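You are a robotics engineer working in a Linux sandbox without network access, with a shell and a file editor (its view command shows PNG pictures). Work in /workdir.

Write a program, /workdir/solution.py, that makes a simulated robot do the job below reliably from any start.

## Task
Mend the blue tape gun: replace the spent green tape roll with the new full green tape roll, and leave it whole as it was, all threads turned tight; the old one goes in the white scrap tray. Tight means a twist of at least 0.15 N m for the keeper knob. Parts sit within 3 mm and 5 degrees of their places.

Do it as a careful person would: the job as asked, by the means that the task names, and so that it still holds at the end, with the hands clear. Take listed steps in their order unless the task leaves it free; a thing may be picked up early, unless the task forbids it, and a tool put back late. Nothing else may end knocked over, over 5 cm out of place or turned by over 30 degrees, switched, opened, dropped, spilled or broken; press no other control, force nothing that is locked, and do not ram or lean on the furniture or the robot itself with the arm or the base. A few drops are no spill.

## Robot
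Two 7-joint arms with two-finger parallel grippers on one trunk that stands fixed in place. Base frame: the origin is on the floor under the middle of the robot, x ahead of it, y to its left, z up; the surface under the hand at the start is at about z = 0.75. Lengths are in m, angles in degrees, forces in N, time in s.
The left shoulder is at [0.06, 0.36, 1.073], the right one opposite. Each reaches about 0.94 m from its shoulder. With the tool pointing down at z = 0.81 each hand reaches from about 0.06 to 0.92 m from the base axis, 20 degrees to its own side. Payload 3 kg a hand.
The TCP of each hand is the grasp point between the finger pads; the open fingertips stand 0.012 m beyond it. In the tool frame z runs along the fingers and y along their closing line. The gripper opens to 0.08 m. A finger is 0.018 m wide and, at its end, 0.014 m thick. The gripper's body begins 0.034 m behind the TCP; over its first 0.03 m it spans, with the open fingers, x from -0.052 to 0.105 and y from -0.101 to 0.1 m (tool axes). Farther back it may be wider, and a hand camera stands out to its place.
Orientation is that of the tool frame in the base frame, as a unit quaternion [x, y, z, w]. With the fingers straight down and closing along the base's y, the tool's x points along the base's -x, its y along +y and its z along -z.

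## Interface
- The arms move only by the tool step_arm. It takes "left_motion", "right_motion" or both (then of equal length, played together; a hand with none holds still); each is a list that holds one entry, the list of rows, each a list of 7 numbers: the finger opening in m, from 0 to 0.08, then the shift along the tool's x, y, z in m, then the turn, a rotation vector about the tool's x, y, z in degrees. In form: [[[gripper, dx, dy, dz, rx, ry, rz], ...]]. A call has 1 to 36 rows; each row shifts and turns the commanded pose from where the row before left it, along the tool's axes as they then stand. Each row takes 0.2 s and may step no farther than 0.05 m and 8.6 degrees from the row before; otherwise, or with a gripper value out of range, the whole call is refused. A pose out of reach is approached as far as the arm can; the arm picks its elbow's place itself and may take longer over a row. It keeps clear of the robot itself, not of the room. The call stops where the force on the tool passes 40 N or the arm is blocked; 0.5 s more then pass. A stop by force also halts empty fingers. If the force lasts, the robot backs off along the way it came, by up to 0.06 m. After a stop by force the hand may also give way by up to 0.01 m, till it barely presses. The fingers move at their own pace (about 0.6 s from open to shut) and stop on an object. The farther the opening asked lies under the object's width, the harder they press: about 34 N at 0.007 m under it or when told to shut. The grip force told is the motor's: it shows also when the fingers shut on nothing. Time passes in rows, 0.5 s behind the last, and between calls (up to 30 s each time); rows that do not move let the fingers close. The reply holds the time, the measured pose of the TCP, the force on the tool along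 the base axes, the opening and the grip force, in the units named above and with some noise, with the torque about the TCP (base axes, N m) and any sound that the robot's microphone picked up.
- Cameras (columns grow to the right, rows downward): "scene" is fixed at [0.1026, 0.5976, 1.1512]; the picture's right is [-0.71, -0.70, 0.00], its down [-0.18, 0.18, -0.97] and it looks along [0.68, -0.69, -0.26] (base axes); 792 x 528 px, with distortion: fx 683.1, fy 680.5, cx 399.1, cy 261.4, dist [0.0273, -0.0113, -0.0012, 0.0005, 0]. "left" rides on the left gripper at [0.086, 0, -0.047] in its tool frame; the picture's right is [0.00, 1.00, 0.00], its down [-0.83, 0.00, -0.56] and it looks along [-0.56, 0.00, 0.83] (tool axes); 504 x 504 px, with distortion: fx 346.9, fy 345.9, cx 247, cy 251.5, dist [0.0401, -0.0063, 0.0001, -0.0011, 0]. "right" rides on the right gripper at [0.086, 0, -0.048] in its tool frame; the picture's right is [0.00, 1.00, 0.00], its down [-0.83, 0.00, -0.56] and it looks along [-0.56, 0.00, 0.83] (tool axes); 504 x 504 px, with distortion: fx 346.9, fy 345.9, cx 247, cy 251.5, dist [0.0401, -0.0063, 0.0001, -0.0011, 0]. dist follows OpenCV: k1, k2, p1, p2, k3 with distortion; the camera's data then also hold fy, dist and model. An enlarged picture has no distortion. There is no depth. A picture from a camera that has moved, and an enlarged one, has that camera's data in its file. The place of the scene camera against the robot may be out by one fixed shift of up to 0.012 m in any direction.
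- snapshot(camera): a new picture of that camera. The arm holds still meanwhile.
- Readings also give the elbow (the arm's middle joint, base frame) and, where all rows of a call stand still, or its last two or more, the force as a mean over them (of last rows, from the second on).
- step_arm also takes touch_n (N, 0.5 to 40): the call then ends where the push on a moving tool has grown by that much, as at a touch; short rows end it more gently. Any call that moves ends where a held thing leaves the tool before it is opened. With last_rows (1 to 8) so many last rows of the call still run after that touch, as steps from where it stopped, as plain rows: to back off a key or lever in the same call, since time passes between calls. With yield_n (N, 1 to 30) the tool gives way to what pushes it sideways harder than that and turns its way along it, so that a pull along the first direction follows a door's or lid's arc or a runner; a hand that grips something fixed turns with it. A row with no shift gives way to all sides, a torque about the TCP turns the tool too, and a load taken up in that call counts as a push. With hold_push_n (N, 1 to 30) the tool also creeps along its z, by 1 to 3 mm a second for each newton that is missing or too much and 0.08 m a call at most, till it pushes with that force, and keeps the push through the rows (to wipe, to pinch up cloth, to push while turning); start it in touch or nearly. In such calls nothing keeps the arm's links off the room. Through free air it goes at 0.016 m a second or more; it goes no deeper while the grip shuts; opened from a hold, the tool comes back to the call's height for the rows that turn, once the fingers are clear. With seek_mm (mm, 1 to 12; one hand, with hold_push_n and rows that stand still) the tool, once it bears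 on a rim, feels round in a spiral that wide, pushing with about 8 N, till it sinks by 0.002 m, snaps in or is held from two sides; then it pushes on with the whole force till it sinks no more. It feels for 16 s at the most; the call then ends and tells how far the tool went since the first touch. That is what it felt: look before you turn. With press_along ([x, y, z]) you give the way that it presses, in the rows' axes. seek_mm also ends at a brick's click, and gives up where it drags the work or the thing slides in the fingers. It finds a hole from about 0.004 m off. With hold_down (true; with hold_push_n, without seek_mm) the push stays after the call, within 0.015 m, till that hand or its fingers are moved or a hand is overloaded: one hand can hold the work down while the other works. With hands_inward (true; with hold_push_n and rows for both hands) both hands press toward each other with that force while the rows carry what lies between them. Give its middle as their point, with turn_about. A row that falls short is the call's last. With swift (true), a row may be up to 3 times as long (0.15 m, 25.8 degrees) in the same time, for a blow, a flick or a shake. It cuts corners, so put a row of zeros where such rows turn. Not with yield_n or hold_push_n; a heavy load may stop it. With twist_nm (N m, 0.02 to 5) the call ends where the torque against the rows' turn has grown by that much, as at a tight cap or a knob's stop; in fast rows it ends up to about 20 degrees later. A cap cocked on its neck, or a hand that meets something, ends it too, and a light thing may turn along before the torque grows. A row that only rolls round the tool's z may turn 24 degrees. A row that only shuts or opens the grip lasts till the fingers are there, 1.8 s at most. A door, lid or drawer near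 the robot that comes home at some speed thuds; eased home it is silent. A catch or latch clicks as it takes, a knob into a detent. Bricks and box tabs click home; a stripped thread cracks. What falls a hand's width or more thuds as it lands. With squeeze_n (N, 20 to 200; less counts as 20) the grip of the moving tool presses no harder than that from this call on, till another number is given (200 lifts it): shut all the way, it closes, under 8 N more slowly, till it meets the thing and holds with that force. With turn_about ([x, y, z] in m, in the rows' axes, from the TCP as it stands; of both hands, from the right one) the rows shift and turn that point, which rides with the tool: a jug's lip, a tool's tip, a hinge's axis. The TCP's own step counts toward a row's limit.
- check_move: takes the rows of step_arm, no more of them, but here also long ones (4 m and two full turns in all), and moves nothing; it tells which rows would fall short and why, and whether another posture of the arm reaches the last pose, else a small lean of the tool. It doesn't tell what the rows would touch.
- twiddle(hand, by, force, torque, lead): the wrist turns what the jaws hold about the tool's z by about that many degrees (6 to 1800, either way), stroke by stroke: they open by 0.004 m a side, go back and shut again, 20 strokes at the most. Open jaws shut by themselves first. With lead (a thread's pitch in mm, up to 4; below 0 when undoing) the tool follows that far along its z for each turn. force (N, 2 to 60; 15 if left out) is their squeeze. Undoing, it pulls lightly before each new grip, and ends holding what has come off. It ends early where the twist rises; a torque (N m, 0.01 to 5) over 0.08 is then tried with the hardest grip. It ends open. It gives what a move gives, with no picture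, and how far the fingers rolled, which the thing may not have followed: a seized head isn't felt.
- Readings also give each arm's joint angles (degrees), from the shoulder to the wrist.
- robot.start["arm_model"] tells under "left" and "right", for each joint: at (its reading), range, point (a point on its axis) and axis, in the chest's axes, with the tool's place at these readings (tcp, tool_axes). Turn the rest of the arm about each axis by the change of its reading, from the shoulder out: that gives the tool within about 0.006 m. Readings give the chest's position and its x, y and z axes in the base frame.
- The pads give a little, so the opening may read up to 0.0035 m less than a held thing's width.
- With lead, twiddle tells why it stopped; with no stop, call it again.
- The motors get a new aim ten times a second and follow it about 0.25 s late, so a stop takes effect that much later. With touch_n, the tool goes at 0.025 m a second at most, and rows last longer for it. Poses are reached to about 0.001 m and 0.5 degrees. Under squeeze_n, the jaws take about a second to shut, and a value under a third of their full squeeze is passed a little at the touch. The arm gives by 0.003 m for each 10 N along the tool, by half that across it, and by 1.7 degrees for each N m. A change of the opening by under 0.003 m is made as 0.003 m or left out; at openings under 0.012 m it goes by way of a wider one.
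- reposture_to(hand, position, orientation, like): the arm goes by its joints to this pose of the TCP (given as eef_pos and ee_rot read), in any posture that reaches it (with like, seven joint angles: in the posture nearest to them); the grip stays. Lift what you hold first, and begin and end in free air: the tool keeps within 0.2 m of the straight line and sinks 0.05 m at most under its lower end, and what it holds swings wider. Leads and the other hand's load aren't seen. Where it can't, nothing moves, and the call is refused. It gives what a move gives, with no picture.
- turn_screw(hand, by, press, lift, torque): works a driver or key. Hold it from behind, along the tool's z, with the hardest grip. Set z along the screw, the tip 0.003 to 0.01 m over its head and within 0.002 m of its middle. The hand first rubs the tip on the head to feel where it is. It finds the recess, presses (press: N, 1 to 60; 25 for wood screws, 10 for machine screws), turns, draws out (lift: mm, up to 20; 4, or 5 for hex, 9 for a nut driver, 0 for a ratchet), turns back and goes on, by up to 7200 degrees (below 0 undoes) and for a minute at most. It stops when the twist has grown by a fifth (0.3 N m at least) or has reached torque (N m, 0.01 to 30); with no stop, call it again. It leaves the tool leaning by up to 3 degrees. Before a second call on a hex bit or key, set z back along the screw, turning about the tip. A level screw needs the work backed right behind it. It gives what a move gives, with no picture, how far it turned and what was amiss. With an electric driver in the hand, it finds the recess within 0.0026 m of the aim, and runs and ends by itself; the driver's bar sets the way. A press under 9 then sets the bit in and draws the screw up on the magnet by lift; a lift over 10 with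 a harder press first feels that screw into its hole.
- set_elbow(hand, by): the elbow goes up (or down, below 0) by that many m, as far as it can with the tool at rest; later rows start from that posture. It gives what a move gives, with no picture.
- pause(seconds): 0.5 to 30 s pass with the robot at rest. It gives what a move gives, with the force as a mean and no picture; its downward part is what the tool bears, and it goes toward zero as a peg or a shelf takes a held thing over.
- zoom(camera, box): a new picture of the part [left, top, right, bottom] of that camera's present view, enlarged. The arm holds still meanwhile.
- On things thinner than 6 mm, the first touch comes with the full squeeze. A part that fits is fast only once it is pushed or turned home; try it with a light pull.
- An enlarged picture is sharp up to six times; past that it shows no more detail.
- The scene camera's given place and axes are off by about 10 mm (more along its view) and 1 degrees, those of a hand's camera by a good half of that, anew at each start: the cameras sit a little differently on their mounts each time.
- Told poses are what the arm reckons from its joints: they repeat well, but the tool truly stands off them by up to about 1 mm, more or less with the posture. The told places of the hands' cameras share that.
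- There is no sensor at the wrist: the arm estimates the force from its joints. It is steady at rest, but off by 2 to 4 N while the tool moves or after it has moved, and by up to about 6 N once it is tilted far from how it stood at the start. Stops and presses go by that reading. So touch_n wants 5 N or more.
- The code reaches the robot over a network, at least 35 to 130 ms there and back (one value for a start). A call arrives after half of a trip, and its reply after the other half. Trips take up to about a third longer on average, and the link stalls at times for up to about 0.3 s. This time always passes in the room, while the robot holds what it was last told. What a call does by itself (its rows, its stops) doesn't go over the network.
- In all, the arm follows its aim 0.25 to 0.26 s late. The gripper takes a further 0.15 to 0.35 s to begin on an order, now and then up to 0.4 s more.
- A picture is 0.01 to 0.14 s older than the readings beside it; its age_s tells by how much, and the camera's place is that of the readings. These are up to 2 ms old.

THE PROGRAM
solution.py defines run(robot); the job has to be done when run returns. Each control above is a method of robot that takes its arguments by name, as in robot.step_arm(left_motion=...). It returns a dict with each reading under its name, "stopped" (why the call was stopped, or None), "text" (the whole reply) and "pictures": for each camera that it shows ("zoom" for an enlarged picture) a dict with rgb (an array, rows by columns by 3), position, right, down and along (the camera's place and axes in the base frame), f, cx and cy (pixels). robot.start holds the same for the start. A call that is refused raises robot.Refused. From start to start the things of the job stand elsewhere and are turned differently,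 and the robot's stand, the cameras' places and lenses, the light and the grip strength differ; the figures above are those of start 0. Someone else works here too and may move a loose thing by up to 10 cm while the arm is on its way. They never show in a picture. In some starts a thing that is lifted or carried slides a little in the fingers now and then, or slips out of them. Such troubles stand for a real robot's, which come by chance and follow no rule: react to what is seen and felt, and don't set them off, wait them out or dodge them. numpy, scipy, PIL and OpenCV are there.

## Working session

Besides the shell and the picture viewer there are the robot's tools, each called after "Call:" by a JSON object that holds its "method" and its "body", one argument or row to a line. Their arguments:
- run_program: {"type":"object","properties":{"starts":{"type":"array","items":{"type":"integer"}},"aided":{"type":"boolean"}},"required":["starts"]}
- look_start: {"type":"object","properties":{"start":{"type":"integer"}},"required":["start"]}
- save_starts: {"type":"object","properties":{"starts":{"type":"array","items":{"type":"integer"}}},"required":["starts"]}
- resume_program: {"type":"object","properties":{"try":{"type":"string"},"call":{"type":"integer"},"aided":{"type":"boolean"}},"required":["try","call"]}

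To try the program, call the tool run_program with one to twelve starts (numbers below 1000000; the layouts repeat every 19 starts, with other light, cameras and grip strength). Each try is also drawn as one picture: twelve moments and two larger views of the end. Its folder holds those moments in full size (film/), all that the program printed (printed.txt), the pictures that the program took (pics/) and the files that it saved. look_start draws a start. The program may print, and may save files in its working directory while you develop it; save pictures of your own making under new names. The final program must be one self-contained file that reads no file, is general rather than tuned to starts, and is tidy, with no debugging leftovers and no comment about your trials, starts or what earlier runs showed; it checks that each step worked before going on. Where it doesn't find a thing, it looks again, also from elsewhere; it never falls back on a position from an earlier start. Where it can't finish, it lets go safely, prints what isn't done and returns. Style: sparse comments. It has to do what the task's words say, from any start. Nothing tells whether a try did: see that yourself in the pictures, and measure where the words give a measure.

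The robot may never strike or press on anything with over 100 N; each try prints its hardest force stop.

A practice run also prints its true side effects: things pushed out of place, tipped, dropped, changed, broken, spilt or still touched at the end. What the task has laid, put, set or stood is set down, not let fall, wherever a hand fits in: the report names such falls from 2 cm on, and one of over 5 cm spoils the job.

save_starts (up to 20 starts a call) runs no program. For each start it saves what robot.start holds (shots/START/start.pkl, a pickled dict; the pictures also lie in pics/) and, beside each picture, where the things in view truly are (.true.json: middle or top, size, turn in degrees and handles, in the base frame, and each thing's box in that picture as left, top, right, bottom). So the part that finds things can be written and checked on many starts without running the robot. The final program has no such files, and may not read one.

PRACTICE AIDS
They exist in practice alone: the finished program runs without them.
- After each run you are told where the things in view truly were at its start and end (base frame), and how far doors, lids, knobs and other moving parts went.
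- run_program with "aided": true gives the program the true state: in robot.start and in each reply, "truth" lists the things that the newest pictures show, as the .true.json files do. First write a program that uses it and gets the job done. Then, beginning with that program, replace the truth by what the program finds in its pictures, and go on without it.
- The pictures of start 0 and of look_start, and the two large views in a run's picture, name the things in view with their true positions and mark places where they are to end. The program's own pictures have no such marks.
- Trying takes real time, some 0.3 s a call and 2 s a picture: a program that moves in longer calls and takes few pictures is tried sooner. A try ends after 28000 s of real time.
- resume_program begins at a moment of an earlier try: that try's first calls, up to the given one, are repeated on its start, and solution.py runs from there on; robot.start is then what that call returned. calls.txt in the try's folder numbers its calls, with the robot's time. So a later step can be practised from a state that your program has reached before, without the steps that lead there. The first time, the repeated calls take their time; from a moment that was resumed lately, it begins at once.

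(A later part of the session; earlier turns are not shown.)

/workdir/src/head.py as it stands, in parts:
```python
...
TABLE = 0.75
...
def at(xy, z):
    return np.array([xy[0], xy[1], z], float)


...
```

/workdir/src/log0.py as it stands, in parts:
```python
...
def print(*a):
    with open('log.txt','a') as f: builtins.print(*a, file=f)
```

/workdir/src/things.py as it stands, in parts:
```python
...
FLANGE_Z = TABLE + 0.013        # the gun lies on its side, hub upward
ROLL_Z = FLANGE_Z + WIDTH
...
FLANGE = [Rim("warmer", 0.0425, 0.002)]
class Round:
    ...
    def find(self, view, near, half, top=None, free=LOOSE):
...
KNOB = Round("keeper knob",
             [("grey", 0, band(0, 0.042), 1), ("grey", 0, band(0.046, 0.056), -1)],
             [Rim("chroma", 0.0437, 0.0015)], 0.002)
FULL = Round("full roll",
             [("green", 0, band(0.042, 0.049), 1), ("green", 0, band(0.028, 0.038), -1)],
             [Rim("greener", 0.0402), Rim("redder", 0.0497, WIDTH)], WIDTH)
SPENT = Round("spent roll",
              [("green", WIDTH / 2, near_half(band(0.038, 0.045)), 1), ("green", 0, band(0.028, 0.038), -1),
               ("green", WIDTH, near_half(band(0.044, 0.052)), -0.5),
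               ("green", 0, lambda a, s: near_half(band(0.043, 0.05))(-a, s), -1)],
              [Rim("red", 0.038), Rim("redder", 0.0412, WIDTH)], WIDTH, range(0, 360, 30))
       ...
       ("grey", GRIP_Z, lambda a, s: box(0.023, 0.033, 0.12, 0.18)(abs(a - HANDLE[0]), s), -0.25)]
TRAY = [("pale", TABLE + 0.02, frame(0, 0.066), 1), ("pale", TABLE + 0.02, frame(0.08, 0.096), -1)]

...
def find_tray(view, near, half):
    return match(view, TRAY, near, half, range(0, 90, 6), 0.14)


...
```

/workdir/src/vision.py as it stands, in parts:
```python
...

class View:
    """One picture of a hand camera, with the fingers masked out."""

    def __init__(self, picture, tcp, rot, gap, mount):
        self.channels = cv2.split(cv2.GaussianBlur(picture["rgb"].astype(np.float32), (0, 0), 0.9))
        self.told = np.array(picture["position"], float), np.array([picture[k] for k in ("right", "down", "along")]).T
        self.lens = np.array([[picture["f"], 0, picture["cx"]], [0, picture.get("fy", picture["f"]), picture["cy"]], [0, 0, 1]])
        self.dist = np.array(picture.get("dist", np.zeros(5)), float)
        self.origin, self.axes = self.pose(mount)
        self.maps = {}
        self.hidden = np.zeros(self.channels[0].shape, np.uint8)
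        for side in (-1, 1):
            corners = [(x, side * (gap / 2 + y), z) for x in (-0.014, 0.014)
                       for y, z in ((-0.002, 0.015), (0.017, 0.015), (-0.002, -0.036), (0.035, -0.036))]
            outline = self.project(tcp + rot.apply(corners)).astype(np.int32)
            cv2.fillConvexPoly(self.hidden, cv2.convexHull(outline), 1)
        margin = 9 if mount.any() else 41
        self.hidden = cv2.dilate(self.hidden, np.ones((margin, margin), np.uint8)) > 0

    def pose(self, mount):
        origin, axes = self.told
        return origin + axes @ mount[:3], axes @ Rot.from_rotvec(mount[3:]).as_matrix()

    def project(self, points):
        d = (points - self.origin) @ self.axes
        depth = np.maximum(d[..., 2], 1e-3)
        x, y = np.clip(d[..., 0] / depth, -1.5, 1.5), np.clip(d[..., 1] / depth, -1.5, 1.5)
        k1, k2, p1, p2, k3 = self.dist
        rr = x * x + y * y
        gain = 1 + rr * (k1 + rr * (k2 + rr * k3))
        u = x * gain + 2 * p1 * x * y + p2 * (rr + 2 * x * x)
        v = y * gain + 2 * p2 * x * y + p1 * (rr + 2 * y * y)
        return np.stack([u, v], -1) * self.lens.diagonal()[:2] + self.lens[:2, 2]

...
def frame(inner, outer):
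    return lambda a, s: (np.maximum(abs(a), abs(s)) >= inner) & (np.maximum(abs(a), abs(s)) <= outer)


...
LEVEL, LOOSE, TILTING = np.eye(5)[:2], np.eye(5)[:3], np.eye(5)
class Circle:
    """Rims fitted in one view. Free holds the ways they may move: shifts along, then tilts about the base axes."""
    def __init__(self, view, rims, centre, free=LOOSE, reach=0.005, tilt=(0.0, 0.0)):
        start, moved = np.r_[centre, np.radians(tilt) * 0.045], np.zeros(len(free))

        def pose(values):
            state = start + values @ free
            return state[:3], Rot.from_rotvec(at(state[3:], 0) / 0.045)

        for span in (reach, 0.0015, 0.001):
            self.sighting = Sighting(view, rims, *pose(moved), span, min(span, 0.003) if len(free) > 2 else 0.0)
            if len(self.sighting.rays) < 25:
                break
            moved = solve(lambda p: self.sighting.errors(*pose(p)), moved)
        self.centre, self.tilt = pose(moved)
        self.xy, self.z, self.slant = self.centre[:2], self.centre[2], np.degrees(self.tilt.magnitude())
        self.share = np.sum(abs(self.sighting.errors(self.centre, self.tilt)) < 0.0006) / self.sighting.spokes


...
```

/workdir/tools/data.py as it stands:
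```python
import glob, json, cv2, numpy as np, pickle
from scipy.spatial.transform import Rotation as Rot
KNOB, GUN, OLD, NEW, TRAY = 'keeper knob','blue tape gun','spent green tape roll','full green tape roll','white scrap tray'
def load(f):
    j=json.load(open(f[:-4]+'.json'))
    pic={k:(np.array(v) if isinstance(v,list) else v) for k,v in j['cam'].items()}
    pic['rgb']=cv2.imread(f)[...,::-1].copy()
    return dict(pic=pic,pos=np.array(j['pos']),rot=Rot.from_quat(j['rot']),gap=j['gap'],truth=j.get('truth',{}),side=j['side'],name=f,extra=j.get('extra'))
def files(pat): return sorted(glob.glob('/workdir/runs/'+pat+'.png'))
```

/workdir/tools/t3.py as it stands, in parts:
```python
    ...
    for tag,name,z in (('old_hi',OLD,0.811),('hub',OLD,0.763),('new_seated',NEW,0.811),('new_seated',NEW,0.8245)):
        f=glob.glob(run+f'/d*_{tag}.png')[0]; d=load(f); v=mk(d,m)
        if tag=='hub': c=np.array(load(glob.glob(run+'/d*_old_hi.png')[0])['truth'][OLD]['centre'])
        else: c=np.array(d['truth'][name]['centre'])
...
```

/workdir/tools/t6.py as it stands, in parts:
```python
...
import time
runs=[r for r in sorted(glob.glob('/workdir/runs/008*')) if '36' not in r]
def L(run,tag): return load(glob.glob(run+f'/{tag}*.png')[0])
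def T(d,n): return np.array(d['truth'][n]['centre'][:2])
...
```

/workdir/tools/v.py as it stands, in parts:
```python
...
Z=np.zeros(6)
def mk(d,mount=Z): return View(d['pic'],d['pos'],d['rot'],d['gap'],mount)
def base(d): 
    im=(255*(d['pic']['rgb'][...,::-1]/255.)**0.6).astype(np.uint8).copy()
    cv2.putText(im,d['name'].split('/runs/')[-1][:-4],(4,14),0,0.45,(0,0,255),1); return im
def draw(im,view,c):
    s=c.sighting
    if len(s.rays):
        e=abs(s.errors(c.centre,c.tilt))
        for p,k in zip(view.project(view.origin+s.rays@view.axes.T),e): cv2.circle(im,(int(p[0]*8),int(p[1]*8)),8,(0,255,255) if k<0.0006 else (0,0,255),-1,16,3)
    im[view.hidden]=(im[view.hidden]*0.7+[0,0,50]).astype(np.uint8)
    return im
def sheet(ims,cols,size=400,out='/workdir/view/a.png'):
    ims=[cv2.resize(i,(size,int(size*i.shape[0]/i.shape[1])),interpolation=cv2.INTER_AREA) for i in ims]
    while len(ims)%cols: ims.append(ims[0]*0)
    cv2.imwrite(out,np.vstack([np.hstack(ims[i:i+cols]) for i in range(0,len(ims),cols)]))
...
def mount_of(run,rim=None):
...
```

```bash
cd /workdir && python - <<'EOF'
s=open('src/vision.py').read()
a=s.index('class View:'); b=s.index('    def pose(self, mount):')
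s=s[:a]+'''class View:
    """One picture of a hand camera; mount corrects the camera's told place and axes."""

    def __init__(self, picture, mount):
        self.channels = cv2.split(cv2.GaussianBlur(picture["rgb"].astype(np.float32), (0, 0), 0.9))
        self.told = np.array(picture["position"], float), np.array([picture[k] for k in ("right", "down", "along")]).T
        self.focal = np.array([picture["f"], picture.get("fy", picture["f"])])
        self.middle = np.array([picture["cx"], picture["cy"]])
        self.dist = np.array(picture.get("dist", np.zeros(5)), float)
        self.origin, self.axes = self.pose(mount)
        self.hidden = np.zeros(self.channels[0].shape, np.uint8)
        self.maps = {}

    def hide(self, points, margin):
        outline = cv2.convexHull(self.project(points).astype(np.int32))
        cv2.fillConvexPoly(self.hidden, outline, 1)
        cv2.polylines(self.hidden, [outline], True, 1, 2 * margin)

'''+s[b:]
s=s.replace("np.stack([u, v], -1) * self.lens.diagonal()[:2] + self.lens[:2, 2]","np.stack([u, v], -1) * self.focal + self.middle")
s=s.replace("min(span, 0.003) if len(free) > 2 else 0.0","0.7 * span if len(free) > 2 else 0.0")
open('src/vision.py','w').write(s)
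s=open('tools/v.py').read()
s=s.replace("def mk(d,mount=Z): return View(d['pic'],d['pos'],d['rot'],d['gap'],mount)","""def mk(d,mount=Z,hide=True):
    v=View(d['pic'],mount)
    for side in (-1,1) if hide else ():
        v.hide(d['pos']+d['rot'].apply([(x,side*(d['gap']/2+y),z) for x in (-0.011,0.011) for y,z in ((-0.001,0.013),(0.016,0.013),(-0.001,-0.036),(0.035,-0.036))]),5 if mount.any() else 20)
    return v""").replace("im[view.hidden]=(im[view.hidden]*0.7","h=view.hidden>0; im[h]=(im[h]*0.7")
open('tools/v.py','w').write(s)
s=open('src/things.py').read()
s=s.replace('TRAY = [("pale", TABLE + 0.02, frame(0, 0.066), 1), ("pale", TABLE + 0.02, frame(0.08, 0.096), -1)]','TRAY = [("pale", TABLE + 0.032, frame(0, 0.07), 1), ("pale", TABLE + 0.032, frame(0.076, 0.092), -1)]')
open('src/things.py','w').write(s)
EOF
cd tools && cat > t7.py <<'EOF'
from v import *
import time
runs=[r for r in sorted(glob.glob('/workdir/runs/008*')) if '36' not in r]
def L(run,tag): return load(glob.glob(run+f'/{tag}*.png')[0])
def T(d,n): return np.array(d['truth'][n]['centre'])
ims=[]
def held(d,m,part,name,off,dz,up,err):
    v=mk(d,m,False); ax=d['rot'].apply([1,0,0]); ay=d['rot'].apply([0,1,0])
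    g=d['pos']-off*ay+[0,0,dz]+err*ax
    free=np.array([np.r_[ax[:2],0,0,0],[0,0,1,0,0],np.r_[0,0,0,ay[:2]]]+([np.r_[ay[:2],0,0,0]] if 1 else []))
    c=max((Circle(v,part.rims,g,free,0.006,t*ay[:2]) for t in (0,-7,7)),key=lambda c:c.share)
    tr=T(d,name)+[0,0,up]+at(OFF,0)
    ims.append(draw(base(d),v,c))
    return f" | {c.share:.2f} {(c.centre-tr)*1e3} sl {c.slant:.1f}/{d['truth'][name]['tilt']} rel {d['rot'].inv().apply(c.centre-d['pos'])*1e3}"
for run in runs:
    m,OFF,res=mount_of(run); s=run[-2:]
    d=L(run,'d003'); sc,xy,yaw=find_tray(mk(d,m),(0.65,-0.3),0.3); s+=f" {sc:.2f} {(xy-T(d,T_)[:2])*1e3}"
    d=L(run,'d017')
    if d['gap']>0.01: s+=held(d,m,FULL,N_,0.044,0.01,0.024,0.003)
    print(s)
ims=ims[:3]
for st in (9,1,16):
    run=f'/workdir/runs/007_start{st}'; m,OFF,res=mount_of(run); print(st)
    for f in sorted(glob.glob(run+'/d*_held.png')):
        d=load(f)
        if d['side']=='left' or d['gap']<0.002: continue
        if 'knob' in f: print(f[-18:],held(d,m,KNOB,K_,0,-0.015,-0.008,0.003))
        if 'old' in f: print(f[-18:],held(d,m,SPENT,O_,0.0395,0.006,0.024,0.003))
        if 'new' in f: print(f[-18:],held(d,m,FULL,N_,0.044,0.006,0.024,0.003))
    d=load(glob.glob(run+'/d*_old_hi.png')[0]); v=mk(d,m); k=T(d,O_); c=SPENT.find(v,k,0.05,ROLL_Z); print('  old_hi',c.score,c.share,(c.centre-k-at(OFF,0.024))*1e3)
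    d=load(glob.glob(run+'/d*_hub.png')[0]); v=mk(d,m); c=Circle(v,FLANGE,at(k,FLANGE_Z),LEVEL); print('  hub',c.share,(c.centre-k-at(OFF,-0.024))*1e3); c=Circle(v,FLANGE,at(k,FLANGE_Z)); print('  hub',c.share,(c.centre-k-at(OFF,-0.024))*1e3)
    d=load(glob.glob(run+'/d*_old_set.png')[0]); v=mk(d,m); k=T(d,O_); c=SPENT.find(v,k,0.25); print('  old_set',c.score,c.share,(c.centre-k-at(OFF,0.024))*1e3, find_tray(v,k,0.1),T(d,T_))
    for tag in ('park_hi','park_lo'):
      for f in glob.glob(run+f'/d*_{tag}.png'):
        d=load(f); v=mk(d,m); k=T(d,K_); c=KNOB.find(v,k,0.12); print('  ',tag,c.score,c.share,(c.centre-k-at(OFF,-0.0085))*1e3)
    if st==9:
        d=load(glob.glob(run+'/d*_new_seated.png')[0]); v=mk(d,m); k=T(d,N_); c=FULL.find(v,k,0.05,ROLL_Z,TILTING); print('  seated',c.score,c.share,(c.centre-k-at(OFF,0.024))*1e3,c.slant)
sheet(ims[:16],4)
EOF
python t7.py
```

```text
19 0.93 [1. 0.]
20 0.86 [ 0. -1.] | 0.31 [-0.2   0.96 -0.41] sl 0.2/0 rel [ -0.48 -42.94  -8.51]
22 0.87 [0. 1.] | 0.33 [ 0.41 -0.25 -0.27] sl 0.3/0 rel [ -1.27 -43.1   -9.78]
23 0.92 [1. 0.] | 0.28 [ 0.46 -0.32  1.  ] sl 0.6/1 rel [ -0.39 -44.87 -11.42]
24 0.95 [ 1. -1.] | 0.38 [ 0.57 -0.33  0.32] sl 0.4/0 rel [  1.21 -43.4   -7.84]
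25 0.83 [0. 1.]
26 0.93 [0. 1.] | 0.39 [-0.21 -0.22  0.29] sl 0.3/0 rel [ -0.03 -43.52  -8.73]
28 0.91 [3. 0.]
32 0.93 [ 1. -1.] | 0.45 [-0.96  0.44  0.13] sl 0.2/0 rel [ -1.37 -44.31  -7.68]
35 0.93 [0. 0.]
37 0.94 [ 2. -1.] | 0.33 [-0.14 -0.08  0.17] sl 0.1/0 rel [ -0.18 -44.21  -7.74]
9
d019_knob_held.png  | 0.52 [-0.66 -1.24  0.1 ] sl 0.7/0 rel [-0.89 -0.54 14.1 ]
d020_knob_held.png  | 0.64 [ 0.66  1.18 -0.29] sl 0.1/1 rel [-2.23 -0.01 14.48]
/d024_old_held.png  | 0.52 [ 0.23  1.94 -0.54] sl 0.3/0 rel [ -3.   -39.34  -6.09]
/d025_old_held.png  | 0.43 [ 0.49  2.21 -0.22] sl 0.4/0 rel [ -3.39 -39.67  -5.61]
/d026_old_held.png  | 0.45 [ 0.62  2.58 -0.27] sl 0.9/0 rel [ -2.84 -39.13  -5.73]
/d031_new_held.png  | 0.51 [ 0.74  2.14 -0.17] sl 0.2/0 rel [ -3.18 -44.07  -5.17]
/d032_new_held.png  | 0.51 [ 0.14  1.9  -0.16] sl 0.4/0 rel [ -3.52 -43.92  -5.44]
/d033_new_held.png  | 0.48 [1.09 1.83 0.46] sl 0.5/0 rel [ -3.26 -43.89  -5.19]
d038_knob_held.png  | 0.66 [ 0.99  0.95 -0.75] sl 0.8/0 rel [-2.21 -0.1  14.26]
d039_knob_held.png  | 0.64 [ 1.02  0.85 -0.2 ] sl 0.6/0 rel [-2.54 -0.4  13.71]
d040_knob_held.png  | 0.44 [0.23 0.68 0.74] sl 1.7/0 rel [-1.96  0.06 13.76]
  old_hi 0.7346359491348267 0.75 [ 1.28  0.97 -0.56]
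  hub 0.6333333333333333 [ 1.15 -0.08 -1.  ]
  hub 0.6333333333333333 [ 1.2  -0.23 -0.59]
  old_set 0.5978136658668518 0.5777777777777777 [0.25 1.31 0.97] (0.7845341563224792, array([ 0.73, -0.4 ]), 6.0) [ 0.73 -0.41  0.77]
   park_hi 0.9999033212661743 0.8388888888888889 [0.21 0.11 1.25]
   park_lo 0.994054913520813 0.9388888888888889 [0.13 0.88 1.07]
  seated 0.9959521293640137 0.975 [ 0.81  0.53 -0.5 ] 0.6005025596638713
1
d019_knob_held.png  | 0.46 [ 0.01  0.07 -0.49] sl 0.9/1 rel [-0.37 -0.56 17.  ]
d020_knob_held.png  | 0.59 [ 1.23  0.54 -0.04] sl 0.3/1 rel [-1.21 -0.24 16.74]
/d024_old_held.png  | 0.33 [ 0.24  3.04 -2.64] sl 0.3/2 rel [ -3.23 -40.06  -4.03]
/d025_old_held.png  | 0.24 [ 0.58  1.83 -1.87] sl 0.1/2 rel [ -2.77 -40.22  -4.49]
/d026_old_held.png  | 0.28 [ 0.61  2.98 -1.34] sl 0.1/2 rel [ -3.12 -40.52  -4.15]
d038_knob_held.png  | 0.18 [  7.56 -10.92   3.72] sl 0.6/29 rel [ 0.87 -4.08 18.51]
d039_knob_held.png  | 0.18 [  6.39 -11.91   3.45] sl 0.2/29 rel [ 2.37 -2.75 18.41]
d040_knob_held.png  | 0.22 [  9.55 -12.6    9.57] sl 1.3/29 rel [ 3.08 -5.82 12.48]
  old_hi 0.5683927536010742 0.7861111111111111 [ 1.7  -0.24 -0.59]
  hub 0.6555555555555556 [ 0.45 -0.05 -1.  ]
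  hub 0.6555555555555556 [ 0.34  0.18 -1.58]
  old_set 0.5634639263153076 0.11666666666666667 [-13.73 105.38  -5.66] (0.5626918077468872, array([ 0.71, -0.32]), 84.0) [ 0.71 -0.32  0.77]
   park_hi 0.5647308826446533 0.21666666666666667 [ 18.18 -13.91   1.87]
   park_lo 0.512533962726593 0.15 [ 12.96  36.34 -21.69]
16
d019_knob_held.png  | 0.48 [ 0.28 -0.42  0.22] sl 0.2/0 rel [ 0.61  1.47 15.08]
d020_knob_held.png  | 0.66 [ 0.24  0.39 -0.09] sl 0.5/0 rel [ 0.81 -0.68 15.59]
/d024_old_held.png  | 0.48 [ 0.09 -0.32 -0.41] sl 0.0/0 rel [  0.6  -39.65  -6.62]
/d025_old_held.png  | 0.45 [-0.3   0.03  0.33] sl 0.1/0 rel [  0.26 -39.14  -6.73]
/d026_old_held.png  | 0.35 [ 0.21 -1.37 -1.26] sl 3.0/0 rel [  1.51 -39.64  -5.94]
d038_knob_held.png  | 0.67 [ 0.24 -0.47  0.7 ] sl 0.7/0 rel [ 0.9  -0.25 13.7 ]
d039_knob_held.png  | 0.66 [-0.57 -0.16 -0.1 ] sl 0.7/0 rel [ 0.25 -0.28 14.  ]
d040_knob_held.png  | 0.46 [-0.06 -0.62  0.81] sl 1.5/0 rel [ 0.86 -0.27 13.19]
  old_hi 0.7678462862968445 0.9055555555555556 [ 0.47  0.02 -0.32]
  hub 0.6055555555555555 [-0.76 -0.63 -1.  ]
  hub 0.6055555555555555 [-0.65 -0.74 -0.69]
  old_set 0.7752642035484314 0.6083333333333333 [0.49 0.18 2.38] (0.6376975774765015, array([ 0.54, -0.46]), 18.0) [ 0.54 -0.46  0.77]
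   park_hi 0.9997145533561707 1.0 [ 0.37 -0.54  1.02]
   park_lo 0.9966970682144165 1.0 [ 0.09 -0.54  1.57]
```

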